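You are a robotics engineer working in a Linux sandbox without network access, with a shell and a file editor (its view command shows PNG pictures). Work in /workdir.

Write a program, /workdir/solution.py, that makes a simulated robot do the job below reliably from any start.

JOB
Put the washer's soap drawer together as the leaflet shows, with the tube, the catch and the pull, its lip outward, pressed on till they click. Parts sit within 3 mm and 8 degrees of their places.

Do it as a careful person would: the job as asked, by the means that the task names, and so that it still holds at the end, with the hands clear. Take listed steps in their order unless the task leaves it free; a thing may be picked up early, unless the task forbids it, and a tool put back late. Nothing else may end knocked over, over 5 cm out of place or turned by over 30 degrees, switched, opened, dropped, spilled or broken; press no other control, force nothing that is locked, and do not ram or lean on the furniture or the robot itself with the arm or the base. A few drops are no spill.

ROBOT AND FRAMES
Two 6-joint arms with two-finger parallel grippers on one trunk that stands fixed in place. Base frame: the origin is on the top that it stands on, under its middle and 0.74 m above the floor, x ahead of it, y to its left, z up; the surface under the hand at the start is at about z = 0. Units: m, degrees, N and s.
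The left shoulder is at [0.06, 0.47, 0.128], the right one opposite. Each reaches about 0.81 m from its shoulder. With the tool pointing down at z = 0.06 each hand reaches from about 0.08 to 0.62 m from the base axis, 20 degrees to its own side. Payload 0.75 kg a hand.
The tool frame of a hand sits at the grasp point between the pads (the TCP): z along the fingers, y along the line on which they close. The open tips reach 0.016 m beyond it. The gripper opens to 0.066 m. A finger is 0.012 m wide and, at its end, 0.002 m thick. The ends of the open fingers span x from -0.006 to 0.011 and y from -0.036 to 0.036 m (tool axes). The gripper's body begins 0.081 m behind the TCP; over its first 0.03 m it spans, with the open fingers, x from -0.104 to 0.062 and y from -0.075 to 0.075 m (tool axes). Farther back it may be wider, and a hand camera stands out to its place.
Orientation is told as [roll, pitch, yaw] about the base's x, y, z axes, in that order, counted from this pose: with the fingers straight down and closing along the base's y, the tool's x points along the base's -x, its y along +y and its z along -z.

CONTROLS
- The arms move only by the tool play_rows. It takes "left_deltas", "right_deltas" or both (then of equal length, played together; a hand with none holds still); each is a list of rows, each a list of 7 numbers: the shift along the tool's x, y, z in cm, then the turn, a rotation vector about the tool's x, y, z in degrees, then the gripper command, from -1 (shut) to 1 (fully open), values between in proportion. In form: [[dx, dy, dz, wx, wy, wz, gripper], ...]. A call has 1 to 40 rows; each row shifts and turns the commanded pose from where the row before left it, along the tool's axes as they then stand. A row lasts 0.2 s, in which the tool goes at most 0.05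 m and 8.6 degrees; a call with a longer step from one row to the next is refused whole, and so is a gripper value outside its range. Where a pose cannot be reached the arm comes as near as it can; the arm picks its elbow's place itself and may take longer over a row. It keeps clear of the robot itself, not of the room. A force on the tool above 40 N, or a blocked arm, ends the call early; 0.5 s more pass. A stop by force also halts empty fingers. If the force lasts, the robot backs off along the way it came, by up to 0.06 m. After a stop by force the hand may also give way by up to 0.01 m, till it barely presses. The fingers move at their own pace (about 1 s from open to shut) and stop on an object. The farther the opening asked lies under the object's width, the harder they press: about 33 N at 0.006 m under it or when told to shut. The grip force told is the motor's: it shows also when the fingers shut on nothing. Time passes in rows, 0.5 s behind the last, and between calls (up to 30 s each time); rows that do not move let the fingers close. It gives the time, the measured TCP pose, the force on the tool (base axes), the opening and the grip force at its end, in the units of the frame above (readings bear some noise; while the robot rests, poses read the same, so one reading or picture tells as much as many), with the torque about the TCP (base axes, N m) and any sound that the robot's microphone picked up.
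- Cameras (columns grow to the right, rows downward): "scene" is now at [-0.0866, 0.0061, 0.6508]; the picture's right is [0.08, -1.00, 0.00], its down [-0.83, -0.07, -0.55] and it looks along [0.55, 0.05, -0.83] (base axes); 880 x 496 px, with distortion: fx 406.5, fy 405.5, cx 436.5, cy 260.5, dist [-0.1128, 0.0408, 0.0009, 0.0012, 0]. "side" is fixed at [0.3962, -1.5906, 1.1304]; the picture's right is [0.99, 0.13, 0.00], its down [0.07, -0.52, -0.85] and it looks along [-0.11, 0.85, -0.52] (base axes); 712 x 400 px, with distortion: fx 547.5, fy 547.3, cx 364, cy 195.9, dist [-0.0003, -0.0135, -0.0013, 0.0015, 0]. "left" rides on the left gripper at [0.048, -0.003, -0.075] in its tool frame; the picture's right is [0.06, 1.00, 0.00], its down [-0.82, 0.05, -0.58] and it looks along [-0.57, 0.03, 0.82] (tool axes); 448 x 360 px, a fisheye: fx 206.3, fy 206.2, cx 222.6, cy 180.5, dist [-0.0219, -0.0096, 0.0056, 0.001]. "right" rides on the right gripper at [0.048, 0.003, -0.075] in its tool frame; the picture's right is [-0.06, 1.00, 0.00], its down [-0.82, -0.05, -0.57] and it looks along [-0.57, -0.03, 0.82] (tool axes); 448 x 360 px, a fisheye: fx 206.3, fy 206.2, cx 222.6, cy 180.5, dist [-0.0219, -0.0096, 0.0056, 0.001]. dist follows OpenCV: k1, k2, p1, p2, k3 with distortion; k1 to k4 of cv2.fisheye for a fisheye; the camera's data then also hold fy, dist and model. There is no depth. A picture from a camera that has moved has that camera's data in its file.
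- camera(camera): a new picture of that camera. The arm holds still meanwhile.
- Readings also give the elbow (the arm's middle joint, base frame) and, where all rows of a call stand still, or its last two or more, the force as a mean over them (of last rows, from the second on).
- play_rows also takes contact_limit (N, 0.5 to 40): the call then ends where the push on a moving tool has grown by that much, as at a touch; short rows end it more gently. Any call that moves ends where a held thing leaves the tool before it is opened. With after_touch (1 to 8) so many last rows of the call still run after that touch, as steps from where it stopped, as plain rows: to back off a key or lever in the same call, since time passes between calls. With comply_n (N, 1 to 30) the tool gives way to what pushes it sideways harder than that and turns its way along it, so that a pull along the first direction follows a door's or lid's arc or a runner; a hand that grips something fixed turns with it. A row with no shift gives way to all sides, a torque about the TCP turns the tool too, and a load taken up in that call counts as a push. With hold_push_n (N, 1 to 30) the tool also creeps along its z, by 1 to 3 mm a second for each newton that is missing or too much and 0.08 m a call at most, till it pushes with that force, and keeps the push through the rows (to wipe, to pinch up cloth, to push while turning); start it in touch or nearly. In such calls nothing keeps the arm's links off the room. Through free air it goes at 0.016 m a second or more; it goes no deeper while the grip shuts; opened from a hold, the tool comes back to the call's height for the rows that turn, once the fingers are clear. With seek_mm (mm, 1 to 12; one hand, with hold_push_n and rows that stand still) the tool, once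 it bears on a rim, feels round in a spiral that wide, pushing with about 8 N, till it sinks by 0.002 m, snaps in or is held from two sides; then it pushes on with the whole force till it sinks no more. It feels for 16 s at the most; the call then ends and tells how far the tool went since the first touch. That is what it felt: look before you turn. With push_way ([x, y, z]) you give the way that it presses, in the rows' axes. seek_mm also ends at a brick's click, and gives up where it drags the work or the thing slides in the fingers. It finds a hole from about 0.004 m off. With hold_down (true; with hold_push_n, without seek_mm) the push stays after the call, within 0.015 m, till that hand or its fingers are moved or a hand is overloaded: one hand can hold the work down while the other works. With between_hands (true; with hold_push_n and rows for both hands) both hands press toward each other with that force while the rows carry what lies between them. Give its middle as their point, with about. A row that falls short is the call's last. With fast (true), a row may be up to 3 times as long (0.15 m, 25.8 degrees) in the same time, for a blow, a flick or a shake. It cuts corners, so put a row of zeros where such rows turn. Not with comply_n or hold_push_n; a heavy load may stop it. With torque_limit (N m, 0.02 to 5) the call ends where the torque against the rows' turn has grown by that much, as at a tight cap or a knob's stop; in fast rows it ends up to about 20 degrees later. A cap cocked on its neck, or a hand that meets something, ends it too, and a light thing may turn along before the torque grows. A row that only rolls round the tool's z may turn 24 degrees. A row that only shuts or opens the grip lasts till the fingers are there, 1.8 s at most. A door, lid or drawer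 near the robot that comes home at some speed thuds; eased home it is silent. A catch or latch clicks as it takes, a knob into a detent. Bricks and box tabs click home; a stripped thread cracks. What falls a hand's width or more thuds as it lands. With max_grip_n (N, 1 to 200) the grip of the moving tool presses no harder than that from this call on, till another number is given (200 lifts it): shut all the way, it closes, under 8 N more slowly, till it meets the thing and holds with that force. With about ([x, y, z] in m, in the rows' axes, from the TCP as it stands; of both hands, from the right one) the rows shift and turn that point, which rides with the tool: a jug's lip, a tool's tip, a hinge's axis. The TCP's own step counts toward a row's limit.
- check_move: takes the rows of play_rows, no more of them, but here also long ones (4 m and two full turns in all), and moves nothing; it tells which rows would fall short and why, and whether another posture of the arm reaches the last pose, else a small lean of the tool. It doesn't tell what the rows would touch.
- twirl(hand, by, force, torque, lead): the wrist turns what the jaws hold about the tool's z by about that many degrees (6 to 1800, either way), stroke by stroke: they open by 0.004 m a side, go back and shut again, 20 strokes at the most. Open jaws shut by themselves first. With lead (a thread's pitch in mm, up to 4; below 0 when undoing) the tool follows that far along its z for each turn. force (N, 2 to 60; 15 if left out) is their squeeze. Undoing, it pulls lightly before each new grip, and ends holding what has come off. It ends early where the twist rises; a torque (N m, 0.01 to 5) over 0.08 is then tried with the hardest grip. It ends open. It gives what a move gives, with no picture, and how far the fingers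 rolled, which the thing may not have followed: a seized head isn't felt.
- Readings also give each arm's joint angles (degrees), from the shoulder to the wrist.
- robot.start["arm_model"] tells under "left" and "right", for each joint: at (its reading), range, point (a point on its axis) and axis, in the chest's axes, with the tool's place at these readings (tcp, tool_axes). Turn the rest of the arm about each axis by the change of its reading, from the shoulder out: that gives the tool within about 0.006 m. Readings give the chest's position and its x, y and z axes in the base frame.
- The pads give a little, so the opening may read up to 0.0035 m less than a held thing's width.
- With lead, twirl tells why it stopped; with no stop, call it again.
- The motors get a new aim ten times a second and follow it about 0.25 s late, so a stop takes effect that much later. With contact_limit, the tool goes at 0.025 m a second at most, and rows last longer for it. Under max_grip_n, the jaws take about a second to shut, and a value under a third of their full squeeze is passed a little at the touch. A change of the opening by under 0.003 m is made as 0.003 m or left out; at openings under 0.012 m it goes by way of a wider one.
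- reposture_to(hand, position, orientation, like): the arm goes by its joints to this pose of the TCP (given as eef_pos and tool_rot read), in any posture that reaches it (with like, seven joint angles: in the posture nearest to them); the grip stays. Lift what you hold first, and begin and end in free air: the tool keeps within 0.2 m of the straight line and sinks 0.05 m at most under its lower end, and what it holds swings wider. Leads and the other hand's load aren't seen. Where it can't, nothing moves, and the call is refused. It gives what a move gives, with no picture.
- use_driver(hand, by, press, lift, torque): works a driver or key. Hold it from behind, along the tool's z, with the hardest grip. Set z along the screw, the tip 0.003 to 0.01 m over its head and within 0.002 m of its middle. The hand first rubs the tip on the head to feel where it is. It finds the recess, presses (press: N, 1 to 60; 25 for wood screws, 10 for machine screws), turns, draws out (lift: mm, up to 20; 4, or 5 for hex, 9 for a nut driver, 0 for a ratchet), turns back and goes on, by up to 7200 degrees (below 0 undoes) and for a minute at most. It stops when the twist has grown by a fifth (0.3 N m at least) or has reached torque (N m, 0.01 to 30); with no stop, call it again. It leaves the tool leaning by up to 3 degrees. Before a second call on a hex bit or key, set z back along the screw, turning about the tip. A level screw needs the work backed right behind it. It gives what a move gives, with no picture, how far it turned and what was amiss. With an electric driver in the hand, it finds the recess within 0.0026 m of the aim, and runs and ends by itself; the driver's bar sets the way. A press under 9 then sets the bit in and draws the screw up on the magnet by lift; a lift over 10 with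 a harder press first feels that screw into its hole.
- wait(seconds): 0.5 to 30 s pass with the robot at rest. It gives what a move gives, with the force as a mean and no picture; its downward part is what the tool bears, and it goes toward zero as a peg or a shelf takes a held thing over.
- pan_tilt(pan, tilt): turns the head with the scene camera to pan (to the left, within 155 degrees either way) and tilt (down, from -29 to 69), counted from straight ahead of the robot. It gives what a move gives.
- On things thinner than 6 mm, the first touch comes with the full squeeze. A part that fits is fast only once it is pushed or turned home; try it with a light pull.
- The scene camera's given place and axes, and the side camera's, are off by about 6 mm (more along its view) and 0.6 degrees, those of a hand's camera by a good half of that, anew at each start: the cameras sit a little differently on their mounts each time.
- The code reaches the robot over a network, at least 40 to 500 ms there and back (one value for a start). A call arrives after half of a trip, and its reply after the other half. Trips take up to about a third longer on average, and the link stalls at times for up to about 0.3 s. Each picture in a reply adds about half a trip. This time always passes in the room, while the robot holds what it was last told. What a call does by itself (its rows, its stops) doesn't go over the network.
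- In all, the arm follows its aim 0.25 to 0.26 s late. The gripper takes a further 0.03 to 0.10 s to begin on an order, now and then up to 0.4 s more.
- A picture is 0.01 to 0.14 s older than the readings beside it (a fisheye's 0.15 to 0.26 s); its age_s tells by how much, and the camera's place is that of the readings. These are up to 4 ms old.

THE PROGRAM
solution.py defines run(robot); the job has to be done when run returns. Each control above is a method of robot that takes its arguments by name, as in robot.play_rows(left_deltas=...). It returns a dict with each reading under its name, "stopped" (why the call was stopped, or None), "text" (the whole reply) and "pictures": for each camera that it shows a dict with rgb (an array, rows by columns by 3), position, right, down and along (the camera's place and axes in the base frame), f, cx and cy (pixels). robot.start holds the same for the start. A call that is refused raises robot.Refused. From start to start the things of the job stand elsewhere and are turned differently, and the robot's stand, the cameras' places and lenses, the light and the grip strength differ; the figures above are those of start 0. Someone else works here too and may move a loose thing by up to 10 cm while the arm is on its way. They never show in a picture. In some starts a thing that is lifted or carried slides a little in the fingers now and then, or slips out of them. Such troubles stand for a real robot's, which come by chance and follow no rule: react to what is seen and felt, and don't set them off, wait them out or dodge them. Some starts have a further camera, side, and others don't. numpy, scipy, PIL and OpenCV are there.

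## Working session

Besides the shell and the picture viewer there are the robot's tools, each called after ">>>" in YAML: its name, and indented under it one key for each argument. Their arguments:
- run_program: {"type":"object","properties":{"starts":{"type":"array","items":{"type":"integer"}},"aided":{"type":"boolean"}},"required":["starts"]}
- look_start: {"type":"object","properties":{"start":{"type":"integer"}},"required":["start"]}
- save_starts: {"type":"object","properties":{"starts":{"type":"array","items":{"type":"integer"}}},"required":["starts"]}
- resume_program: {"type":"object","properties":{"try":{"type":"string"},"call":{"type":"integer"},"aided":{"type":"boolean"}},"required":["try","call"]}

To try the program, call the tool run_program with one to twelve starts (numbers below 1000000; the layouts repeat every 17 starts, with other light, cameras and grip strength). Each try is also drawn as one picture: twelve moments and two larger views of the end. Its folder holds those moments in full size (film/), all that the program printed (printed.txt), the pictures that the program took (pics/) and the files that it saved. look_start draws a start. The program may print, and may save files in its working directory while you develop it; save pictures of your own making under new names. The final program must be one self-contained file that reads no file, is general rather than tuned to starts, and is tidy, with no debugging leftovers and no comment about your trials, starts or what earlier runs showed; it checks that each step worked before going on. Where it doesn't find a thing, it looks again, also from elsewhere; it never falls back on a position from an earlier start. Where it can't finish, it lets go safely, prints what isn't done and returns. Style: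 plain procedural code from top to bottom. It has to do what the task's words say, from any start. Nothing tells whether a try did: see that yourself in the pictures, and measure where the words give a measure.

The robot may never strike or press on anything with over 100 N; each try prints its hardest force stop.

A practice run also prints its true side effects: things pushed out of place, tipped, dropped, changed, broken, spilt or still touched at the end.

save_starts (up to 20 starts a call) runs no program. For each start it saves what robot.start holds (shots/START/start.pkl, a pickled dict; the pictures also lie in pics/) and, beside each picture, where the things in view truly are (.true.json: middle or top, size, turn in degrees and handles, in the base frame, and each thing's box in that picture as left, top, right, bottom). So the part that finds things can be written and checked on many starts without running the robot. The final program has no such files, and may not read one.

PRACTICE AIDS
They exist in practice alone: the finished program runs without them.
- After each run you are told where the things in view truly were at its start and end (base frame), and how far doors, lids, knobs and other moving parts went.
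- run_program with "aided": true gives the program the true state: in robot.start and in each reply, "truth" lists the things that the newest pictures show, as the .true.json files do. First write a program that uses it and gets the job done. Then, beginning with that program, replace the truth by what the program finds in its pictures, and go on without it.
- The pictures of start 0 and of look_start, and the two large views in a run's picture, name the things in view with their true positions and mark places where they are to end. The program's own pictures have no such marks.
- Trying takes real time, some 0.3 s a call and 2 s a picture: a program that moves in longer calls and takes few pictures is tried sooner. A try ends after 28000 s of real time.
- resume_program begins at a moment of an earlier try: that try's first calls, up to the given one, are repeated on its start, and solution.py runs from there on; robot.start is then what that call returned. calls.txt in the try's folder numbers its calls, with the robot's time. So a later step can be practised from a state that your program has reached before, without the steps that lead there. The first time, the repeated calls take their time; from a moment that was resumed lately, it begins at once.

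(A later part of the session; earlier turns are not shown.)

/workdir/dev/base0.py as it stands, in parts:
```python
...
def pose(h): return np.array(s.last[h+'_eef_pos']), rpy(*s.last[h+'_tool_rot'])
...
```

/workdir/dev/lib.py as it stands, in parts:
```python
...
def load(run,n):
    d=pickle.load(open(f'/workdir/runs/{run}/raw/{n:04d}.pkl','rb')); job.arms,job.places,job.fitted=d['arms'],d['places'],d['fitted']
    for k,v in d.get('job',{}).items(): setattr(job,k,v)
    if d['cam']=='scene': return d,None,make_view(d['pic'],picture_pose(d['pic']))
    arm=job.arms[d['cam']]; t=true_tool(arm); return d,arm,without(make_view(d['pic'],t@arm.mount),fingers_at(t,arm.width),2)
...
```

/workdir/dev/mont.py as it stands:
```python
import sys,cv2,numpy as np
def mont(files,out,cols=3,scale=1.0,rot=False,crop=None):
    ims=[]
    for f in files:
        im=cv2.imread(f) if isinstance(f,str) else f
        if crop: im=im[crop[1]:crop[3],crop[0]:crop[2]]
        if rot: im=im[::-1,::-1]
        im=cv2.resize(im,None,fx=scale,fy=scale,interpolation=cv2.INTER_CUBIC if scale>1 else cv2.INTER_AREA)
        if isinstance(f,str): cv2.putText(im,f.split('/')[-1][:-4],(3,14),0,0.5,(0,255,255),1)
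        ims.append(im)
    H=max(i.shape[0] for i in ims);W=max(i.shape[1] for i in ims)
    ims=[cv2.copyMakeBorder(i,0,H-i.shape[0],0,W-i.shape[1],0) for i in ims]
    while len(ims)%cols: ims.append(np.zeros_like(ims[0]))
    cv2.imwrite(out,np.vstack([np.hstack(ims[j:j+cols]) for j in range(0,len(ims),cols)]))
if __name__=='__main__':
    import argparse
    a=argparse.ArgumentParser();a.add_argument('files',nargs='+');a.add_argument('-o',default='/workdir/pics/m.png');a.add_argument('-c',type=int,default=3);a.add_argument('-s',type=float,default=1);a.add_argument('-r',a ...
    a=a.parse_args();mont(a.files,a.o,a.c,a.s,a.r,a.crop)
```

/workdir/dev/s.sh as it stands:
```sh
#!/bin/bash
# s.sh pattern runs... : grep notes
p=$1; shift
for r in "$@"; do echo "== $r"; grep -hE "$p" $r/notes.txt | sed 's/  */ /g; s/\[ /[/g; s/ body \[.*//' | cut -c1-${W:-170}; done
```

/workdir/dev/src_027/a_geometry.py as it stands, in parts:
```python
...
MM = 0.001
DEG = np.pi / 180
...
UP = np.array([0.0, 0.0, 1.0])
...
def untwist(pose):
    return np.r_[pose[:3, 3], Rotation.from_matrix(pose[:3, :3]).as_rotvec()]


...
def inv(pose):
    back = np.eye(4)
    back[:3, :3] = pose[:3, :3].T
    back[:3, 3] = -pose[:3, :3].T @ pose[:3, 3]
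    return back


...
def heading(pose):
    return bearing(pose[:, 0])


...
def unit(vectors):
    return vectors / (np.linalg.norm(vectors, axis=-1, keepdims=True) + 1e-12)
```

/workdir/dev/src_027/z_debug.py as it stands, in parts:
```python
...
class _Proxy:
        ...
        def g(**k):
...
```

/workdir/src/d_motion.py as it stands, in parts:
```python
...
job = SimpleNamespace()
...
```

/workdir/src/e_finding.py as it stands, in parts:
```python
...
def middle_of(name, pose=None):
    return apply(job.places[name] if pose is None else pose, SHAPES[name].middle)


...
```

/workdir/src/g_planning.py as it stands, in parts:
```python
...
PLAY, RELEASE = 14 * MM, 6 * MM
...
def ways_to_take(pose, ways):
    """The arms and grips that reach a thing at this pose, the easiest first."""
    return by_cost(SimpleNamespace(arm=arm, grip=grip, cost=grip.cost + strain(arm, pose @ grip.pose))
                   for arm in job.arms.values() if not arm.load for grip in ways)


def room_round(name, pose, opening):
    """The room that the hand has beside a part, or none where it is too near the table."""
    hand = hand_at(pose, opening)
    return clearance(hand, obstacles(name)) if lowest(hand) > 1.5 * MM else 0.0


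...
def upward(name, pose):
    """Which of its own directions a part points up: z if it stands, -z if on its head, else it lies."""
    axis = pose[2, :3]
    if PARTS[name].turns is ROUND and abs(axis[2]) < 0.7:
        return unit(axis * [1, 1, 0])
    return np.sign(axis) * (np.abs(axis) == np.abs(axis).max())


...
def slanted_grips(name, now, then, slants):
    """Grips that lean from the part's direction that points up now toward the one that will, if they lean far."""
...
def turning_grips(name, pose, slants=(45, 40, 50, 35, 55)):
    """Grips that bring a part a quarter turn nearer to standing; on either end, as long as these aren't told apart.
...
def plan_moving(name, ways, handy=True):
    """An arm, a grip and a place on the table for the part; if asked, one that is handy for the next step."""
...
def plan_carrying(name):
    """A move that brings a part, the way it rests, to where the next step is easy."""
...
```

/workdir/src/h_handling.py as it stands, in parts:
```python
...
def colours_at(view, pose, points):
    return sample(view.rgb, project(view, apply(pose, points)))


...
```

```bash
cd /workdir && W=170 dev/s.sh "SETBACK|SLIP|MOVE|PLAN|lie |LOAD|gripped|AFTER|SLIDE|put down" runs/028_start9 | tail -90
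```

```text
[81 193s] put down [1.26 0.17 3.11 -0.17 -0.43 -0.25]
[85 200s] PLAN tube right 0.19 0.00 270 [55.89 42.69 69.15 1.68 66.77 -43.98]
[97 220s] gripped tube 14.90 15.00 [0.17 -1.16 -0.8 -0.1 0.04 -0.05]
[105 231s] SLIP tube True [-1.55 37.57 25.8 ]
[152 288s] PLAN cap right 0.11 0.00 240 [55.41 42.19 67.92 1.84 68.65 -14.84]
[167 315s] gripped cap 23.20 24.80 [-0.95 -0.46 -1.04 0.19 -0.64 -0.28]
[170 320s] SLIP cap lift [51.33 178.04 42.58]
[174 324s] SETBACK the cap has slipped out
[174 324s] LOAD cap 0.00 0.02 [0.2 -0.04 0.04]
[179 332s] AFTER TRUE [52.01 214.58] z[-0.002, 0.027] tilt 90 yaw 25.0
[185 359s] lie cap [167.02 -47.84 16.13] [0.43 0.96 0.96 0.92 0.92 0.92 0.92]
[185 359s] MOVE cap left 0.08 [0.24 0.1 0.01] [-79.14 49.92 59.15 -2.35 69.83 -113.89] [-62.31 27.27 98.1 -2.61 53.41 -121.51]
[197 386s] gripped cap 23.80 24.79 [-0.37 0.13 0.35 -0.03 -0.02 0.06]
[209 402s] put down [0.49 -1.32 -0.06 0.36 -0.22 -0.21]
[211 405s] SLIDE right [0.39 -0.06 0. ] 100.94 [0.33 -0.01 0. ] 70.94 0.00
[231 440s] gripped body 3.60 3.00 [-1.1 1.16 -1.16 -0.18 -0.15 0.18]
[239 452s] MOVE cap left 1.47 [0.27 0.16 0. ] [-38.91 28.14 113.8 -65.67 50.39 -50.74] [-79.99 19.23 122.51 66.03 44.69 -124.55]
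[251 478s] gripped cap 23.40 24.79 [-0.49 -0.01 -0.04 -0.12 -0.42 0.23]
[263 497s] put down [-1.38 -2.56 -0.08 -0.84 0.19 -0.32]
[265 500s] PLAN cap left 0.11 0.00 0 [-64.66 47.97 57.68 -2.22 73.23 15.42]
[276 518s] gripped cap 23.20 24.80 [-1.37 -0.18 -0.38 -0.11 -0.12 0.03]
[284 529s] SLIP cap True [-1.99 39.66 57.97]
[443 736s] put down [-2.01 -1.54 0.75 -0.24 0.38 0.08]
[445 739s] PLAN cap left 0.11 0.00 0 [-64.99 48.55 56.72 -2.23 73.62 14.06]
[455 758s] gripped cap 23.80 24.80 [0.19 -0.44 0.64 -0.13 0.27 -0.09]
[612 968s] put down [-0.71 -0.52 0.1 -0.02 0.07 -0.21]
[614 971s] PLAN cap left 0.12 0.00 0 [-64.98 48.53 56.76 -2.23 73.6 13.96]
[625 992s] gripped cap 23.40 24.80 [-0.19 -0.59 0.43 -0.02 0.04 -0.35]
[776 1191s] put down [-1.29 -0.98 0.12 -0.05 0.18 -0.11]
[778 1194s] PLAN cap left 0.12 0.00 330 [-64.99 48.54 56.75 -2.23 73.59 14.02]
[789 1215s] gripped cap 23.80 24.80 [-0.45 -1.31 -0.07 0.04 -0.17 0.22]
[960 1440s] put down [-0.41 -0.91 -0.44 -0.3 0.15 -0.02]
[962 1442s] PLAN cap left 0.13 0.00 0 [-64.96 48.53 56.73 -2.23 73.62 14.11]
[973 1462s] gripped cap 23.80 24.80 [0.02 0.23 -0.38 -0.16 0.03 -0.16]
[1144 1687s] put down [0.48 0.07 0.06 -0.17 0.12 0.04]
[1146 1690s] PLAN cap left 0.13 0.00 0 [-64.99 48.63 56.56 -2.23 73.69 14.06]
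[1158 1712s] gripped cap 23.40 24.80 [-0.17 -0.26 -2. -0.06 0.04 -0.32]
[1315 1919s] put down [-1.2 -1.37 0.05 -0.15 0.34 0.07]
[1317 1922s] PLAN cap left 0.13 0.00 330 [-64.97 48.57 56.65 -2.23 73.66 14.11]
[1328 1943s] gripped cap 23.80 24.80 [-1.84 0.04 0.12 0.02 -0.35 -0.03]
[1460 2120s] put down [-0.83 -1.11 -0.33 -0.19 0.29 -0.1 ]
[1462 2122s] PLAN cap left 0.11 0.00 0 [-64.99 48.57 56.66 -2.23 73.65 14.09]
[1473 2142s] gripped cap 23.80 24.80 [0.29 -0.94 0.09 0. 0.41 -0.19]
[1653 2377s] put down [-0.86 0.31 0.23 0.07 0.21 0.27]
[1655 2380s] PLAN cap left 0.11 0.00 0 [-64.97 48.6 56.64 -2.23 73.65 14.11]
[1667 2401s] gripped cap 23.20 24.80 [-0.73 -0.17 -1.53 0.09 -0.11 0.23]
[1820 2605s] put down [-0.85 -0.54 0.04 -0.31 0.55 0.6 ]
[1822 2608s] PLAN cap left 0.12 0.00 0 [-64.96 48.62 56.74 -2.23 73.53 14.11]
[1833 2628s] gripped cap 23.40 24.80 [0.15 -0.17 -0.16 0.05 0.25 0.7 ]
[2002 2848s] put down [-0.56 -1.14 -0.43 -0.1 0.63 0.72]
[2004 2851s] PLAN cap left 0.13 0.00 0 [-64.99 48.62 56.56 -2.23 73.71 14.14]
[2015 2871s] gripped cap 23.80 24.80 [0.46 0.37 -0.03 0.02 0.32 0.71]
[2182 3088s] put down [-1.17 -0.4 -0.56 -0.12 0.37 0.32]
[2184 3092s] PLAN cap left 0.11 0.00 30 [-64.99 48.61 56.61 -2.23 73.67 14.03]
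[2196 3112s] gripped cap 23.60 24.80 [-0.6 -0.41 -2.43 0.23 0.4 0.11]
[2351 3316s] put down [-0.79 -1.41 -0.1 -0.39 0.46 0. ]
[2353 3318s] PLAN cap left 0.11 0.00 0 [-64.96 48.59 56.59 -2.23 73.7 14.14]
[2364 3340s] gripped cap 23.80 24.80 [0.55 0.16 -0.52 -0.06 0.54 0.22]
[2528 3555s] put down [-1.44 -1.08 0.13 -0.48 0.74 0.03]
[2530 3558s] PLAN cap left 0.11 0.00 0 [-64.97 48.59 56.6 -2.23 73.69 14.17]
[2541 3578s] gripped cap 23.80 24.80 [-0.34 -0.4 1.01 0.19 0.42 0.15]
[2703 3804s] put down [-4.98 -4.12 0.35 -1.74 1.99 -0.08]
[2705 3807s] PLAN cap left 0.12 0.00 0 [-64.99 48.65 56.5 -2.23 73.74 14.11]
[2714 3828s] gripped cap 51.70 24.80 [7.94 -1.04 5.88 0.78 1.83 0.2 ]
[2714 3828s] SETBACK the fingers missed the cap
[2717 3833s] AFTER TRUE [139.17 98.05] z[0.0, 0.044] tilt 180 yaw 15.0
[2723 3863s] lie cap [264.26 282.76 8.04] [0.37 0.14 0.15 0.34 0.35 0.35 0.34]
[2723 3863s] SETBACK the cap is not where it was
[2726 3869s] AFTER TRUE [215.48 152.88] z[0.0, 0.044] tilt 180 yaw 27.0
[2732 3896s] lie cap [251.08 238.88 18.06] [0.91 0.3 0.37 0.87 0.98 0.98 0.87]
[2732 3896s] MOVE cap left 0.98 [0.27 0.24 0.01] [-76.46 28.55 108.56 33.09 75.26 -145.57] [-34.18 37.17 96.88 -25.67 84.91 -23.32]
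[2741 3918s] gripped cap 51.70 24.75 [0.22 3.98 7.48 -0.7 -0.37 1.64]
[2741 3918s] SETBACK the fingers missed the cap
[2746 3927s] AFTER TRUE [215.48 152.88] z[0.0, 0.044] tilt 180 yaw 27.0
[2752 3954s] lie cap [250.95 239.87 18.6 ] [0.93 0.36 0.38 0.89 1. 1. 0.89]
[2752 3954s] MOVE cap left 1.23 [0.27 0.2 0.01] [-21.19 19.73 123.15 -52.8 61.32 139.87] [-38.67 40.44 90.78 -28.47 86.1 -27.51]
[2761 3978s] gripped cap 51.70 24.75 [14.45 -12.09 -3.45 3.58 3.79 -1.36]
[2761 3978s] SETBACK the fingers missed the cap
[2766 3987s] AFTER TRUE [215.51 149.72] z[0.0, 0.044] tilt 180 yaw 33.0
[2772 4018s] lie cap [255.13 239.55 18.84] [0.93 0.35 0.37 0.89 1. 1. 0.89]
[2772 4018s] MOVE cap left 1.30 [0.23 0.23 0.01] [-19.01 17.62 128.27 -59.44 55.63 -41.25] [-82.26 20.17 124.94 50.14 58.98 -139.28]
[2781 4038s] gripped cap 51.70 24.75 [-10.8 9.62 0.3 -2.46 -2.52 -2.18]
[2781 4038s] SETBACK the fingers missed the cap
[2786 4046s] AFTER TRUE [215.51 149.72] z[0.0, 0.044] tilt 180 yaw 33.0
[2792 4072s] lie cap [255.21 239.23 26.5 ] [0.92 0.33 0.39 0.88 0.99 0.99 0.89]
[2792 4072s] MOVE cap left 1.11 [0.31 0.24 0.01] [-20.1 14.1 131.64 -64. 51.94 136.4 ] [-31.24 41.88 88.07 -23.71 89.54 -22.85]
[2801 4095s] gripped cap 51.70 24.75 [12.04 -11.76 -3.05 2.9 3.43 -1.84]
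[2801 4095s] SETBACK the fingers missed the cap
[2806 4105s] AFTER TRUE [215.84 148.77] z[0.0, 0.044] tilt 180 yaw 33.0
[2812 4138s] lie cap [255.94 238.68 17.71] [0.93 0.38 0.39 0.89 1. 1. 0.89]
```

```bash
cd /workdir && sed -n '/^\[2700 /,/^\[2762 /p' runs/028_start9/notes.txt | grep -v "locate\|scan\|body fits" | sed 's/  */ /g; s/\[ /[/g; s/ body \[.*//' | cut -c1-220 | head -70; grep -n "^\[18[0-9] \|^\[2[0-6][0-9] " runs/028_start9/notes.txt | grep shown
```

```text
[2700 3801s] lower [-2.86 5.35 -5.59] 0.00 [-0.7 -1.1 1.9]
[2701 3802s] lower [-2.12 4.79 -2.58] 0.00 [-0.2 0.3 1.3]
[2702 3803s] lower [-2.09 4.64 -2.35] 2.35 [-0.5 0.1 10.8]
[2703 3804s] lower [-1.99 4.74 -2.29] 4.64 [0.2 -0.8 11.7]
[2703 3804s] put down [-4.98 -4.12 0.35 -1.74 1.99 -0.08]
[2704 3805s] let go 37.80 37.80
[2705 3807s] CHECKPOINT 2705 cap
[2705 3807s] PLAN cap left 0.12 0.00 0 [-64.99 48.65 56.5 -2.23 73.74 14.11]
[2705 3807s] travel left [276.94 150.85 107.31] room 18.16 15.25 0 18
[2707 3813s] shown 555 sight cap 0.85
[2707 3813s] travel left [280.79 146.53 75.19] room 18.86 16.86 0 19
[2709 3818s] shown 556 sight cap 0.85
[2711 3821s] run up [-0.16 -0.29 -0.48 0.39 2.69 -0.61] [0.4 -0.7 0.9]
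[2712 3824s] run up [0.2 -0.39 -0.24 0.03 2.82 -0.21] [0.4 -0.3 1.3]
[2712 3824s] settle [-9.3 2.6 -4.7] 0.00
[2713 3826s] run up [-0.11 0.11 -0.71 0.17 2.85 0. ] [0. -0.4 0.4]
[2713 3826s] settle [-7.4 1. -5.8] 0.00
[2714 3828s] run up [0.14 -0.04 -0.37 -0.01 2.4 0.36] [-0.5 -0.8 0.8]
[2714 3828s] settle [-7.6 2.1 -6.3] 0.00
[2714 3828s] gripped cap 51.70 24.80 [7.94 -1.04 5.88 0.78 1.83 0.2 ]
[2714 3828s] SETBACK the fingers missed the cap
[2714 3828s] CHECKPOINT 2714 cap
[2714 3828s] travel left [200. 440. 240.] room 12.37 9.40 0.10 17
[2717 3833s] shown 557 survey
[2717 3833s] AFTER TRUE [139.17 98.05] z[0.0, 0.044] tilt 180 yaw 15.0
[2717 3833s] travel left [287.78 145.07 129.93] room 30.00 20.00 0 13
[2719 3850s] travel left [296.45 160.12 128.46] room 30.00 20.00 0 18
[2721 3855s] travel left [260.6 145.19 128.46] room 30.00 20.00 0 33
[2723 3863s] lie cap [264.26 282.76 8.04] [0.37 0.14 0.15 0.34 0.35 0.35 0.34]
[2723 3863s] SETBACK the cap is not where it was
[2723 3863s] CHECKPOINT 2723 cap
[2723 3863s] travel left [200. 440. 240.] room 30.00 20.00 0 16
[2726 3869s] shown 558 survey
[2726 3869s] AFTER TRUE [215.48 152.88] z[0.0, 0.044] tilt 180 yaw 27.0
[2726 3869s] travel left [265.46 237.85 129.93] room 30.00 20.00 0 10
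[2728 3883s] travel left [272.42 253.77 128.46] room 30.00 20.00 0 18
[2730 3888s] travel left [238.43 234.98 128.46] room 30.00 20.00 0 35
[2732 3896s] lie cap [251.08 238.88 18.06] [0.91 0.3 0.37 0.87 0.98 0.98 0.87]
[2732 3896s] CHECKPOINT 2732 cap
[2732 3896s] MOVE cap left 0.98 [0.27 0.24 0.01] [-76.46 28.55 108.56 33.09 75.26 -145.57] [-34.18 37.17 96.88 -25.67 84.91 -23.32]
[2732 3896s] travel left [251.33 243.79 107.9 ] room 30.00 20.00 0 17
[2734 3901s] shown 559 sight cap 0.89
[2734 3901s] travel left [244.11 231.71 72.86] room 18.89 16.89 0.10 25
[2736 3908s] shown 560 sight cap 0.83
[2738 3911s] run up [0.1 -1.29 0.53 -0.08 0.93 1.68] [-0.5 -0.1 1.3]
[2739 3913s] run up [-0.13 -0.61 0.5 -0.01 1.02 1.67] [0.9 -0.5 1.1]
[2739 3913s] settle [-7.4 1. -3.6] 0.00
[2740 3915s] run up [-0.09 0.13 0.03 -0.04 0.83 1.79] [-0.5 -0.2 1.2]
[2740 3915s] settle [-5.4 1. -6.5] 0.00
[2741 3918s] run up [0.23 -0.29 0.18 -0.26 0.7 1.91] [-0.9 -0.1 1.4]
[2741 3918s] settle [-6.2 1.7 -5.5] 0.00
[2741 3918s] gripped cap 51.70 24.75 [0.22 3.98 7.48 -0.7 -0.37 1.64]
[2741 3918s] SETBACK the fingers missed the cap
[2741 3918s] CHECKPOINT 2741 cap
[2742 3918s] let go 59.70 59.80
[2743 3920s] travel left [200. 440. 240.] room 21.98 14.81 0 24
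[2746 3927s] shown 561 survey
[2746 3927s] AFTER TRUE [215.48 152.88] z[0.0, 0.044] tilt 180 yaw 27.0
[2746 3927s] travel left [259.26 235.72 129.93] room 30.00 20.00 0 10
[2748 3941s] travel left [266.53 251.5 128.46] room 30.00 20.00 0 18
[2750 3946s] travel left [232.18 233.39 128.46] room 30.00 20.00 0 35
[2752 3954s] lie cap [250.95 239.87 18.6 ] [0.93 0.36 0.38 0.89 1. 1. 0.89]
[2752 3954s] CHECKPOINT 2752 cap
[2752 3954s] MOVE cap left 1.23 [0.27 0.2 0.01] [-21.19 19.73 123.15 -52.8 61.32 139.87] [-38.67 40.44 90.78 -28.47 86.1 -27.51]
[2752 3954s] travel left [251.11 243.84 108.04] room 30.00 20.00 0 16
[2754 3960s] shown 562 sight cap 0.89
[2754 3960s] travel left [254.72 248.35 73.28] room 18.64 16.64 0.14 28
[2756 3967s] shown 563 sight cap 0.82
[2758 3971s] run up [0.8 -3.66 -1.06 10.77 -1.28 -11.07] [-0.2 -1.6 1.6]
[2759 3973s] run up [-0.03 -1.67 -1.09 11.37 -1.19 -11.64] [-0.1 -0.7 0.9]
262:[188 371s] shown 41 sight cap 0.90
274:[201 391s] shown 44 hold cap 0.93
290:[214 418s] shown 45 body 0.99
307:[239 452s] shown 46 body 0.96
315:[242 463s] shown 47 sight cap 0.89
319:[244 468s] shown 48 sight cap 0.88
324:[253 480s] shown 49 hold cap 0.98
327:[255 487s] shown 50 hold cap 1.00
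344:[267 504s] shown 51 sight cap 0.86
348:[269 508s] shown 52 sight cap 0.84
```

```bash
cd /workdir && sed -n '/^\[105 /,/^\[122 /p' runs/028_start4/notes.txt | grep -v "scan\|body fits" | sed 's/  */ /g; s/\[ /[/g; s/ body \[.*//' | cut -c1-220 | head -40
```

```text
[105 220s] lie front [224.97 260.21 22.38] [0.49 0.97 0.24 0.91 0.86 0.86 0.91]
[105 220s] CHECKPOINT 105 front
[105 220s] MOVE front left 0.31 [0.23 0.29 0.01] [-51.7 10.61 123.97 1.34 46.87 -145.22] [-46.87 12.11 121.3 0.66 48.83 -77.83]
[105 220s] travel left [233.22 253.93 94.43] room 30.00 20.00 0 7
[107 223s] locate front [0.21 0.59 1.17] [201.04 253.79 4.82] 92.02 [0.97 0.99] 0.95
[107 223s] locate front [0.21 0.59 1.17] [201.04 253.79 4.82] 92.02 [0.97 0.99] 0.95
[107 223s] shown 28 sight front 0.97
[107 223s] travel left [229.12 257.81 50.4 ] room 23.10 20.00 0 17
[109 228s] locate front [2. -4.76 3.34] [203.04 249.04 8.16] 92.40 [0.52 0.63 -0.11 0.21] 0.51
[109 228s] locate front [0.17 0.07 -0.58] [201.21 253.86 4.24] 91.98 [0.97 0.99 -0.18 0.23] 0.58
[109 228s] shown 29 sight front 0.52
[111 231s] run up [-0.12 -0.2 0.2 0.29 -0.01 -0.18] [-0.4 0.3 0.7]
[112 234s] run up [0.31 0.66 0.27 -0.32 -0.22 0.66] [-2.5 1.8 17.5]
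[114 236s] settle [-3.8 1.8 -11.8] [-3.8 1.7 -11.7] [-3.9 1.5 -11.5] 8.50
[115 238s] run up [0.06 0.58 0.36 0.16 -0.38 -0. ] [-4.6 1.9 21.4]
[116 239s] settle [-3.8 2. -11.7] [-4.3 1.7 -11.4] 8.80
[117 241s] run up [0.08 0.46 0.43 0.05 -0.28 -0.11] [-4.8 3.1 25.5]
[117 241s] SETBACK the hand is held up on its way down
[117 241s] CHECKPOINT 117 front
[118 242s] let go 66.00 65.20
[119 244s] travel left [200. 440. 240.] room 30.00 20.00 0 23
```

```bash
cd /workdir && cat > dev/t.py <<'E'
exec(open('/workdir/dev/lib.py').read())
for run in sys.argv[1:]:
    print(run)
    for f in sorted(glob.glob(f'runs/{run}/ck/*.pkl')):
        d=pickle.load(open(f,'rb'))
        print(f[-8:-4],*[f"{a.name[0]} sag {(a.sag/DEG).round(1)} d {untwist(a.command@inv(a.reading))[3:]/DEG} {(a.command-a.reading)[:3,3]/MM}" for a in d['arms'].values() if a.name=='left'])
E
python dev/t.py 028_start9 | cut -c1-150; tail -5 runs/028_start9/calls.txt | cut -c1-300; ls runs/028_start9
```

```text
028_start9
0000 l sag [0. 0. 0. 0. 0. 0.] d [0. 0. 0.] [0. 0. 0.]
0056 l sag [-0.5 -0.3  0.8  0.4 -0.4 -0.4] d [ 0.97  0.13 -0.17] [0.19 0.34 1.63]
0083 l sag [-0.5 -0.3  0.8  0.4 -0.4 -0.4] d [ 1.07  0.13 -0.17] [0.29 0.34 1.63]
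0085 l sag [-0.5 -0.3  0.8  0.4 -0.4 -0.4] d [ 1.07  0.13 -0.17] [0.29 0.34 1.63]
0152 l sag [-0.5 -0.3  0.8  0.4 -0.4 -0.4] d [ 1.07  0.13 -0.17] [0.29 0.34 1.63]
0174 l sag [-0.5 -0.3  0.8  0.4 -0.4 -0.4] d [ 1.07  0.13 -0.17] [0.29 0.34 1.63]
0185 l sag [-0.5 -0.3  0.8  0.4 -0.4 -0.4] d [ 1.07  0.13 -0.17] [0.29 0.34 1.63]
0211 l sag [ 0.2  0.2 -0.1 -0.2  0.  -0.1] d [-0.84 -0.31  0.32] [ 1.41 -1.36  5.61]
0239 l sag [-0.3  0.3 -0.2  0.3  0.1 -0.4] d [0.75 0.15 0.21] [ 1.63  0.41 -0.11]
0265 l sag [ 0.2  0.1 -0.1 -0.4 -0.3  0.2] d [-0.51  0.31  0.29] [-0.29 -1.92  2.07]
0445 l sag [ 0.5  0.8 -0.5 -0.7  0.1  0.7] d [-0.71  0.12 -0.2 ] [ 3.65 -3.49  3.01]
0614 l sag [ 0.7  0.6 -1.3 -0.   1.7  0.9] d [-0.43 -0.25 -0.5 ] [ 5.71 -1.55  8.37]
0778 l sag [ 0.5 -0.3 -1.3  0.5  1.9 -0.1] d [-0.27 -0.55  0.21] [ 6.04 -0.76 12.45]
0962 l sag [ 0.9 -1.5 -1.4  0.4  2.2 -0.1] d [-1.   -0.88  0.72] [ 7.98  0.27 21.88]
1146 l sag [ 1.3 -1.6 -1.  -0.4  1.6  0.2] d [-1.83 -0.89  1.01] [ 8.89  0.32 22.21]
1317 l sag [ 2.  -1.2 -1.2 -0.9  1.   1.2] d [-2.36 -0.52  0.95] [13.1  -0.77 18.84]
1462 l sag [ 2.1 -0.8 -1.1 -1.1  0.3  1.9] d [-2.64 -0.56  0.48] [13.11 -1.23 18.64]
1655 l sag [ 2.2  0.  -1.9 -1.1  1.   2.2] d [-2.09 -0.14  0.01] [15.96 -1.54 15.31]
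1822 l sag [ 2.2  0.  -1.9 -1.4  1.9  2.2] d [-1.55  0.4  -0.37] [13.16 -0.68 15.58]
2004 l sag [ 1.9  0.1 -1.7 -1.4  2.2  2.2] d [-0.92  0.94 -0.6 ] [ 9.47  0.21 13.45]
2184 l sag [ 1.4  0.1 -1.6 -1.3  2.2  2.2] d [-0.8   1.07 -0.7 ] [ 6.46 -1.3  12.82]
2353 l sag [ 1.2  0.3 -1.7 -0.8  2.2  2.1] d [-0.04  0.81 -0.88] [ 7.51 -1.11 12.16]
2530 l sag [ 1.5  0.9 -2.1  0.   2.2  2.2] d [ 0.55  0.38 -1.  ] [10.12  1.65 10.29]
2705 l sag [ 1.2 -0.2 -2.2  0.5  2.2  1.2] d [ 1.07  0.1  -0.48] [10.45  1.72 20.03]
2714 l sag [ 1.3 -0.2 -2.2  0.6  2.2  1.3] d [ 2.51  0.99 -0.48] [8.91 9.19 7.07]
2723 l sag [ 0.9  1.  -2.2  0.4  2.2  1.4] d [ 1.96  0.86 -0.44] [ 8.62  2.52 13.3 ]
2732 l sag [ 1.2  1.1 -2.2  0.6  2.2  1.5] d [ 2.31  1.05 -0.2 ] [ 9.5   2.07 15.38]
2741 l sag [ 1.5 -1.9 -0.7 -0.   2.2  2.2] d [2.55 1.23 0.03] [ 7.45 10.   13.05]
2752 l sag [ 1.1  0.9 -2.2  0.5  2.2  1.7] d [ 2.02  1.09 -0.55] [ 8.78  1.26 15.16]
2761 l sag [ 1.9 -2.2 -2.2  2.2  0.1 -2.2] d [2.65 1.52 0.  ] [ 7.2   9.55 11.29]
2772 l sag [ 1.   0.8 -2.2  0.6  2.2  1.5] d [ 2.56  1.17 -0.49] [ 7.7   4.05 15.21]
2781 l sag [ 1.2 -2.2 -2.2  2.2  2.2 -2.2] d [ 2.7   1.46 -0.1 ] [ 6.01  9.63 12.62]
2792 l sag [ 0.8  0.8 -2.2  0.6  2.2  1.2] d [ 2.24  1.06 -0.22] [ 7.11  2.34 15.62]
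2801 l sag [ 1.5 -2.2 -2.2  2.2  1.3 -2.2] d [ 2.86  1.36 -0.06] [ 6.01 10.13 12.93]
2811 4138.1 s play_rows
2812 4138.2 s camera
2813 4142.8 s play_rows
2814 4143.9 s pan_tilt
2815 4144.0 s camera
calls.txt
ck
film
film.png
notes.txt
pics
printed.txt
raw
shown
solution.py
```

```bash
cd /workdir && cp dev/mode.py dev/mode_drop1.py && cat > solution.py <<'E'
import numpy as np
def run(robot):
    def rep(tag, r): print(tag, r['left_eef_pos'], r['left_tool_rot'])
    def rows(row, n, per=40):
        for k in range(0, n, per): r = robot.play_rows(left_deltas=[row] * per)
        return r
    rep('start', robot.start)
    rep('roll +5', rows([0,0,0,0,0,1,1], 5, 5))
    rep('roll .04x200=8', rows([0,0,0,0,0,0.04,1], 200))
    rep('roll .004x400=1.6', rows([0,0,0,0,0,0.004,1], 400))
    rep('roll .04x100 calls=4', rows([0,0,0,0,0,0.04,1], 100, 1))
    rep('roll .14x100 calls=14', rows([0,0,0,0,0,0.14,1], 100, 1))
    rep('z 1', rows([0,0,.2,0,0,0,1], 5, 5))
    rep('z .004x200=8mm', rows([0,0,.004,0,0,0,1], 200))
    rep('z .004x100 calls=4mm', rows([0,0,.004,0,0,0,1], 100, 1))
    rep('z .014x100 calls=14mm', rows([0,0,.014,0,0,0,1], 100, 1))
    print(robot.play_rows(left_deltas=[[0,0,0,0,0,0,1]])['text'][:900])
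E
```

```text
(no output)
```

>>> run_program:
  starts: [0]

```text
start 0: the program ran to its end; ended at 490 s after 423 calls; force stops 0; side effects: none; picture: runs/029_start0/film.png
truly, at the start (base frame, m): soap drawer body middle [0.274, 0.077, 0.022], turned 94.0 degrees; siphon cap middle [0.365, -0.229, 0.022], turned 48.0 degrees; softener cover middle [0.112, 0.013, 0.012], turned 8.0 degrees; liquid gate middle [0.349, 0.26, 0.033], turned -122.0 degrees; soak divider middle [0.395, 0.231, 0.033], turned -122.0 degrees; bleach cup middle [0.081, -0.255, 0.027], turned 88.0 degrees; drawer front middle [0.205, 0.278, 0.032], turned -76.0 degrees; siphon tube middle [0.426, -0.038, 0.008], turned 58.0 degrees; release catch middle [0.292, -0.064, 0.008], turned -63.0 degrees; drawer pull middle [0.378, 0.441, 0.007], turned -127.0 degrees; divider holder middle [0.372, 0.246, 0.011], turned -122.0 degrees; soap drawer leaflet middle [0.589, 0.029, 0.133], turned -94.0 degrees
truly, at the end (base frame, m): soap drawer body middle [0.274, 0.077, 0.022], turned 94.0 degrees; siphon cap middle [0.365, -0.229, 0.022], turned 48.0 degrees; softener cover middle [0.112, 0.013, 0.012], turned 8.0 degrees; liquid gate middle [0.349, 0.26, 0.033], turned -122.0 degrees; soak divider middle [0.395, 0.231, 0.033], turned -122.0 degrees; bleach cup middle [0.081, -0.255, 0.027], turned 88.0 degrees; drawer front middle [0.205, 0.278, 0.032], turned -76.0 degrees; siphon tube middle [0.426, -0.038, 0.008], turned 58.0 degrees; release catch middle [0.292, -0.064, 0.008], turned -63.0 degrees; drawer pull middle [0.378, 0.441, 0.007], turned -127.0 degrees; divider holder middle [0.372, 0.246, 0.011], turned -122.0 degrees; soap drawer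 leaflet middle [0.589, 0.029, 0.133], turned -94.0 degrees
start [0.3191, 0.3527, 0.2932] [0.5, 0.9, 0.0]
roll +5 [0.3193, 0.3531, 0.2932] [0.6, 0.9, -4.4]
roll .04x200=8 [0.3196, 0.3527, 0.2931] [0.5, 0.9, -12.6]
roll .004x400=1.6 [0.3194, 0.3529, 0.2934] [0.6, 0.9, -12.8]
roll .04x100 calls=4 [0.3194, 0.3526, 0.2929] [0.3, 0.9, -16.3]
roll .14x100 calls=14 [0.3194, 0.3524, 0.2934] [0.2, 0.9, -30.6]
z 1 [0.3202, 0.3521, 0.2839] [0.1, 1.1, -30.7]
z .004x200=8mm [0.3191, 0.3523, 0.2825] [0.0, 1.3, -30.8]
z .004x100 calls=4mm [0.3189, 0.3523, 0.2827] [0.0, 1.2, -30.9]
z .014x100 calls=14mm [0.3199, 0.3524, 0.2734] [0.0, 1.0, -30.9]
clock: 489.9
left_eef_pos: [0.3199, 0.3525, 0.2733]
left_tool_rot: [0.0, 1.1, -30.9]
left_ft_force: [0.8, 0.3, 1.3]
left_mean force: [1.17, -0.75, 1.29]
left_torque: [0.0, 0.02, 0.03]
left_gripper_width: 0.0661
left_finger_force: 0.1
left_joint angles: [24.4, -12.8, 0.0, 95.3, -0.1, 98.6, -6.5]
left_elbow: [0.052, 0.4731, 0.4341]
right_eef_pos: [0.2874, -0.0029, 0.221]
right_tool_rot: [-0.4, 0.1, 0.5]
right_ft_force: [0.2, -0.3, -0.6]
right_mean force: [0.17, 0.08, -0.01]
right_torque: [0.0, 0.0, -0.03]
right_gripper_width: 0.0661
right_finger_force: 0.0
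right_joint angles: [64.1, 40.0, 0.0, 30.2, -0.1, 110.1, 63.5]
right_elbow: [0.1641, -0.2551, 0.319]
left joints allow a turn about the tool's z of: [160.0, -180.0]
chest position: [-0.0, -0.0, 0.1279]
chest axes: [[1.0, 0.0, 0.0], [0.0, 1.0, 0.0], [0.0, 0.0, 1.0]]
head pan, tilt: [4.7, 56.6]
```

```bash
cd /workdir && cat > dev/t.py <<'E'
exec(open('/workdir/dev/lib.py').read())
for run in sorted(glob.glob('runs/027*')):
    fs=sorted(glob.glob(f'{run}/ck/*.pkl'))
    S=np.array([[np.abs(a.sag/DEG).max() for a in pickle.load(open(f,'rb'))['arms'].values()] for f in fs])
    d=pickle.load(open(fs[-1],'rb'))
    print(run[-2:],fs[-1][-8:-4],S.max(0),*[f"{a.name[0]} {(untwist(a.command@inv(a.reading))[3:]/DEG).round(1)} {((a.command-a.reading)[:3,3]/MM).round(0)}" for a in d['arms'].values()])
E
python dev/t.py | cut -c1-150; sed -n '/^\[445 /,/^\[500 /p' runs/028_start9/notes.txt | grep -v "scan\|body fits\|locate\|shown" | sed 's/  */ /g; s/\[ /[/g; s/ body \[.*//' | cut -c1-160 | head -50
```

```text
68 0185 [0.65 1.38] l [ 0.  -0.3 -0.2] [ 1. -4.  1.] r [-1.5  0.  -0. ] [1. 3. 3.]
69 0607 [0.75 0.95] l [-1.2 -0.3  0.6] [ 2. -2.  7.] r [-0.9  0.4  0.2] [3. 2. 1.]
70 0565 [1.22 1.45] l [-1.9  0.1  0.2] [-3. -1. 16.] r [-1.1  0.1 -0.3] [-1. -1.  3.]
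71 0778 [0.98 2.02] l [0.6 0.3 0.4] [-1.  1. -1.] r [ 1.1 -0.3 -0.3] [-7.  3.  4.]
72 0515 [1.03 1.64] l [-1.4  0.   0.3] [ 0. -3.  8.] r [-0.6  0.5  0.4] [ 4. -2.  0.]
73 0658 [1.71 1.16] l [-3.   0.4 -0.4] [-3. -3. 17.] r [-0.5  0.2  0.2] [ 1.  2. -1.]
74 0605 [0.91 1.02] l [-1.4  0.2 -0.7] [ 2. -1. 12.] r [-0.7 -0.2  0.1] [ 2.  1. -1.]
75 0717 [1.08 1.67] l [-0.7  0.  -0.4] [ 1. -0.  6.] r [-1.4 -0.4 -0.2] [-3.  0.  1.]
78 0717 [1.17 0.83] l [-1.9  0.2 -0.6] [-3. -3. 13.] r [-1.1  0.3  0.1] [1. 1. 3.]
81 0612 [1.07 1.03] l [-1.8 -0.  -0.3] [-1. -3.  9.] r [-1.   0.4  0.3] [ 5. -2. -3.]
83 0596 [1.68 1.34] l [-1.3 -0.8  0.2] [ 1. -2. 14.] r [-0.9 -0.  -0.3] [-2.  2.  1.]
84 0769 [1.37 1.33] l [-1.1  0.3 -0.1] [ 1. -4. 10.] r [-0.5 -0.1 -0.1] [-2. -0. -4.]
[445 739s] CHECKPOINT 445 cap
[445 739s] PLAN cap left 0.11 0.00 0 [-64.99 48.55 56.72 -2.23 73.62 14.06]
[445 739s] travel left [268.47 159.18 107.43] room 30.00 20.00 0 18
[447 744s] travel left [273.24 154.46 75.24] room 18.77 16.84 0 20
[451 753s] run up [-0.13 -0.07 -0.02 0.08 0.11 -0.45] [0.3 -1. 1. ]
[452 755s] run up [0.11 0.1 0.01 -0.04 0.19 0.3 ] [0.1 -0.3 1.8]
[454 757s] settle [-1.8 1.8 -8.8] [0.7 1. -5.1] [0.3 0. -1.2] -1.60
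[455 758s] gripped cap 23.80 24.80 [0.19 -0.44 0.64 -0.13 0.27 -0.09]
[457 760s] hold cap [0.31 0.18 -0.19 -0.62 0.21 -0.04] 23.80 0.98 0.74 0.65
[457 760s] travel left [292.86 -4.41 132.48] room 27.24 20.00 0.10 11
[459 764s] hold cap [-0.49 -0.03 0.2 -0.09 -0.09 -0.02] 23.80 0.96 0.97 0.63
[459 764s] body far [0.48 0.2 -0.16 -0.04 -0.25 0.03] 0.97
[461 768s] run up [-0.05 -0.55 0.19 0.05 0.03 -0.1 ] [0.3 -1.3 2.1]
[462 770s] run up [0.16 0.05 -0.38 -0.09 0.25 0.09] [-0.1 0.5 1. ]
[463 770s] hold cap [-0.57 -0.05 0.32 -0.08 0.08 -0.08] 23.80 0.93 0.72 0.72
[463 770s] body near [-0.3 -0.3 0.3 -0.01 -0.1 0.07] 0.97
[464 772s] run up [0.08 -0.34 0.31 -0.05 0.15 0.13] [-0.5 -0.6 0.5]
[467 775s] settle [-1.1 1.7 -7.3] [0.1 1.4 -3.4] [-0. 0.5 -3. ] [0.6 0.3 -0.3] -0.40
[468 777s] run up [-0.11 0.03 0.01 0.13 -0.07 -0.09] [-0.6 0. 1. ]
[472 781s] settle [0.8 0.7 -9.1] [-0.1 0.2 -7.5] [0.4 0.1 -4.5] [0.1 0.2 -1.9] [0.6 -0.1 0.7] 0.00
[472 781s] hover [0.49 0.33 33.29 0.04 0.02 -0.02]
[473 782s] lower [0.16 -0.47 -9.39] 1.60 [-0.1 0.2 4.7]
[474 783s] lower [0.06 -0.37 -9.39] 4.10 [-1.8 0.8 7.7]
[475 784s] lower [-0.27 0.74 -9.34] 6.55 [-0.6 2.1 9.8]
[475 784s] peck 9.34 [-0.62 -0.49 32.34 -0.11 0.28 -0.04] [-0.6 2.1 9.8] TRUE [-0.96 38.16] z[0.044, 0.088] tilt 180 yaw 12.0
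[477 787s] hold cap [-0.52 -0.05 0.35 0.47 0.34 0.03] 23.80 0.93 0.93 0.62
[477 787s] body far [-0.11 0.15 0.03 -0.1 -0.2 -0.07] 0.96
[479 791s] run up [-0.03 0.08 -0.23 -0.05 -0.14 -0.06] [-0.7 -0.2 0.8]
[480 793s] run up [-0.07 0.32 -0.13 0.05 0.31 -0.08] [0.3 -0.4 1.7]
[481 793s] hold cap [-0.48 -0.04 0.18 -0.05 0.9 -0.06] 23.80 0.95 0.64 0.67
[481 793s] body near [0.06 -0.1 -0.17 -0. -0.07 0.01] 0.94
[482 796s] run up [0.14 -0.17 0.3 -0.01 -0.22 0.35] [0.2 -0.5 1.2]
[486 800s] settle [0.4 2.5 -8.7] [0.1 1. -6. ] [-0.1 -0.1 -3.4] [0.2 0. -1.8] [0.2 0. 0.3] -0.50
[486 800s] hover [0.16 0.18 33.66 0.13 -0.15 0.05]
[487 800s] lower [0.12 -0.03 -9.55] 1.38 [0.7 -0.5 9.2]
[488 802s] lower [-0.07 0.13 -9.54] 3.88 [-0.5 1. 9.4]
[489 803s] lower [-0.48 0.67 -9.41] 6.24 [-1.4 2.4 9.9]
[489 803s] peck 9.41 [-0.48 -0.67 32.41 -0.15 0.15 0.02] [-1.4 2.4 9.9] TRUE [-0.96 38.16] z[0.044, 0.088] tilt 180 yaw 12.0
[491 806s] hold cap [-0.49 -0.07 0.25 0.4 0.55 -0.08] 23.80 0.94 0.96 0.67
[491 806s] body far [-0.26 0.19 0.11 -0.05 -0.18 -0.04] 0.96
[493 810s] run up [-0.09 -0.16 -0.4 0.08 0.33 -0.23] [0.4 -0.1 1.2]
[494 812s] run up [0.09 -0.07 0.47 -0.01 -0.08 0.14] [-0.3 1. 0.5]
[495 812s] hold cap [-0.59 -0.04 0.34 0.12 0.67 -0.1 ] 23.80 0.96 0.66 0.68
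[495 812s] body near [0.25 -0.06 -0.14 -0.01 -0.07 0.05] 0.93
[496 814s] run up [-0.08 -0.13 0.46 0.05 -0.24 -0.09] [0.4 -0.6 0.8]
[500 818s] settle [-0.3 0.7 -9.9] [1.1 0.3 -4.1] [0.9 0.3 -3.7] [1.3 0.4 -1.3] [0.8 0.4 1.6] 0.20
```

```bash
cd /workdir && python dev/mont.py runs/028_start4/shown/02{8,9}.jpg runs/028_start9/shown/0{41,47,48}.jpg runs/028_start12/shown/05{2,4}.jpg -c 3 -s 0.55
```

```text
(no output)
```

View /workdir/pics/m.png

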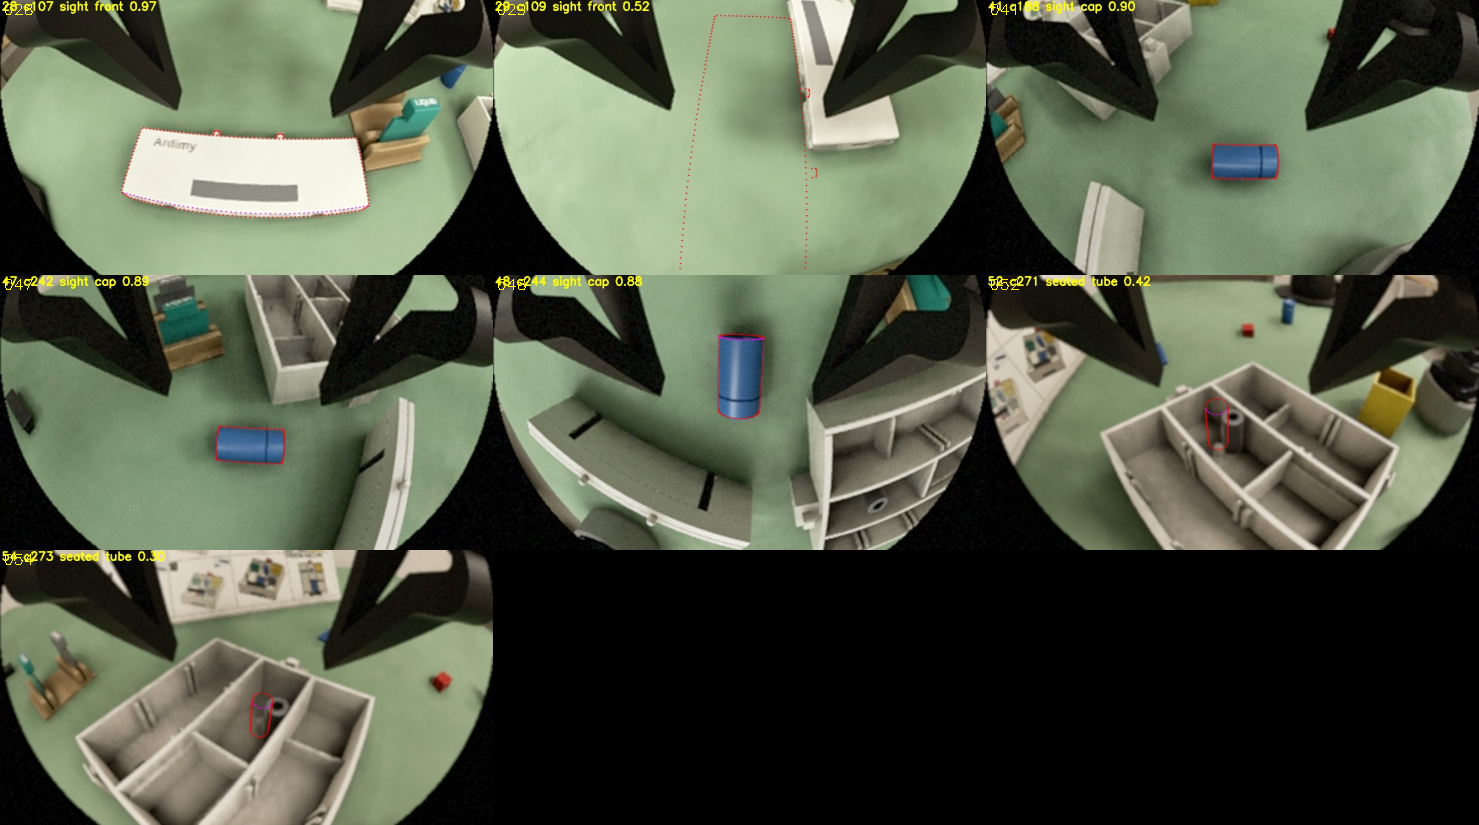

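```bash
cd /workdir && cat > dev/t.py <<'E'
exec(open('/workdir/dev/lib.py').read())
d=pickle.load(open('runs/028_start4/ck/0143.pkl','rb')); vars(job).update(d)
name='front'; pose=job.places[name]
print({k:(middle_of(k)[:2]/MM).round().tolist() for k in job.places}, heading(pose), upward(name,pose))
for w in ways_to_take(pose, turning_grips(name,pose))[:5]: print('turn',w.arm.name,w.cost,w.grip.width,room_round(name,pose@w.grip.pose,w.grip.width+PLAY)/MM)
now=upward(name,pose)
for then in (UP,np.cross(now,UP)):
    gs=[g for g in slanted_grips(name,now,then,(0,12,-12,24,-24))]
    print([round(g.width/MM) for g in gs][:1])
    for w in ways_to_take(pose,[g for g in gs if g.width<0.058])[:5]: print('carry',w.arm.name,w.cost,room_round(name,pose@w.grip.pose,w.grip.width+PLAY)/MM)
print(plan_moving(name, turning_grips(name, pose), False), plan_carrying(name))
print(len(turning_grips(name,pose)))
# cap band
d,arm,view=load('028_start9',242); T=job.places['cap']
for f in (T,):
    eye=(inv(f)@view.pose)[:3,3]; u=unit(eye*[1,1,0])
    zs=np.arange(0,44,1.0); print(np.round([colours_at(view,f,np.array([u*12.4*MM+z*MM*UP]))[0].mean() for z in zs]))
E
python dev/t.py
```

```text
{'leaflet': [580.0, -55.0], 'body': [205.0, -59.0], 'holder': [277.0, 132.0], 'gate': [250.0, 130.0], 'divider': [304.0, 134.0], 'front': [291.0, 329.0], 'cup': [415.0, -76.0], 'cover': [126.0, -277.0], 'cap': [343.0, -5.0], 'catch': [374.0, -226.0], 'pull': [-15.0, 157.0], 'tube': [255.0, -224.0]} 92.17260219675435 [-0.  1.  0.]
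turn left 0.13720646337177847 0.056000000000000015 0.0
turn left 0.5 0.056000000000000015 0.0
turn left 0.5 0.056000000000000015 0.0
turn left 0.546463766592088 0.056000000000000015 0.0
turn left 0.8925417218774965 0.056000000000000015 0.0
[169]
[56]
carry left 0.0 0.0
carry left 0.0 0.0
carry left 1.2 0.0
carry left 1.2 0.0
carry left 1.2 0.0
None None
14
[88. 97. 98. 97. 96. 95. 92. 92. 91. 82. 60. 64. 85. 92. 91. 89. 86. 86. 86. 86. 87. 86. 86. 85. 84. 84. 85. 83. 85. 84. 83. 84. 83. 83. 82. 82. 83. 83. 82. 82. 82. 82. 78. 58.]
```

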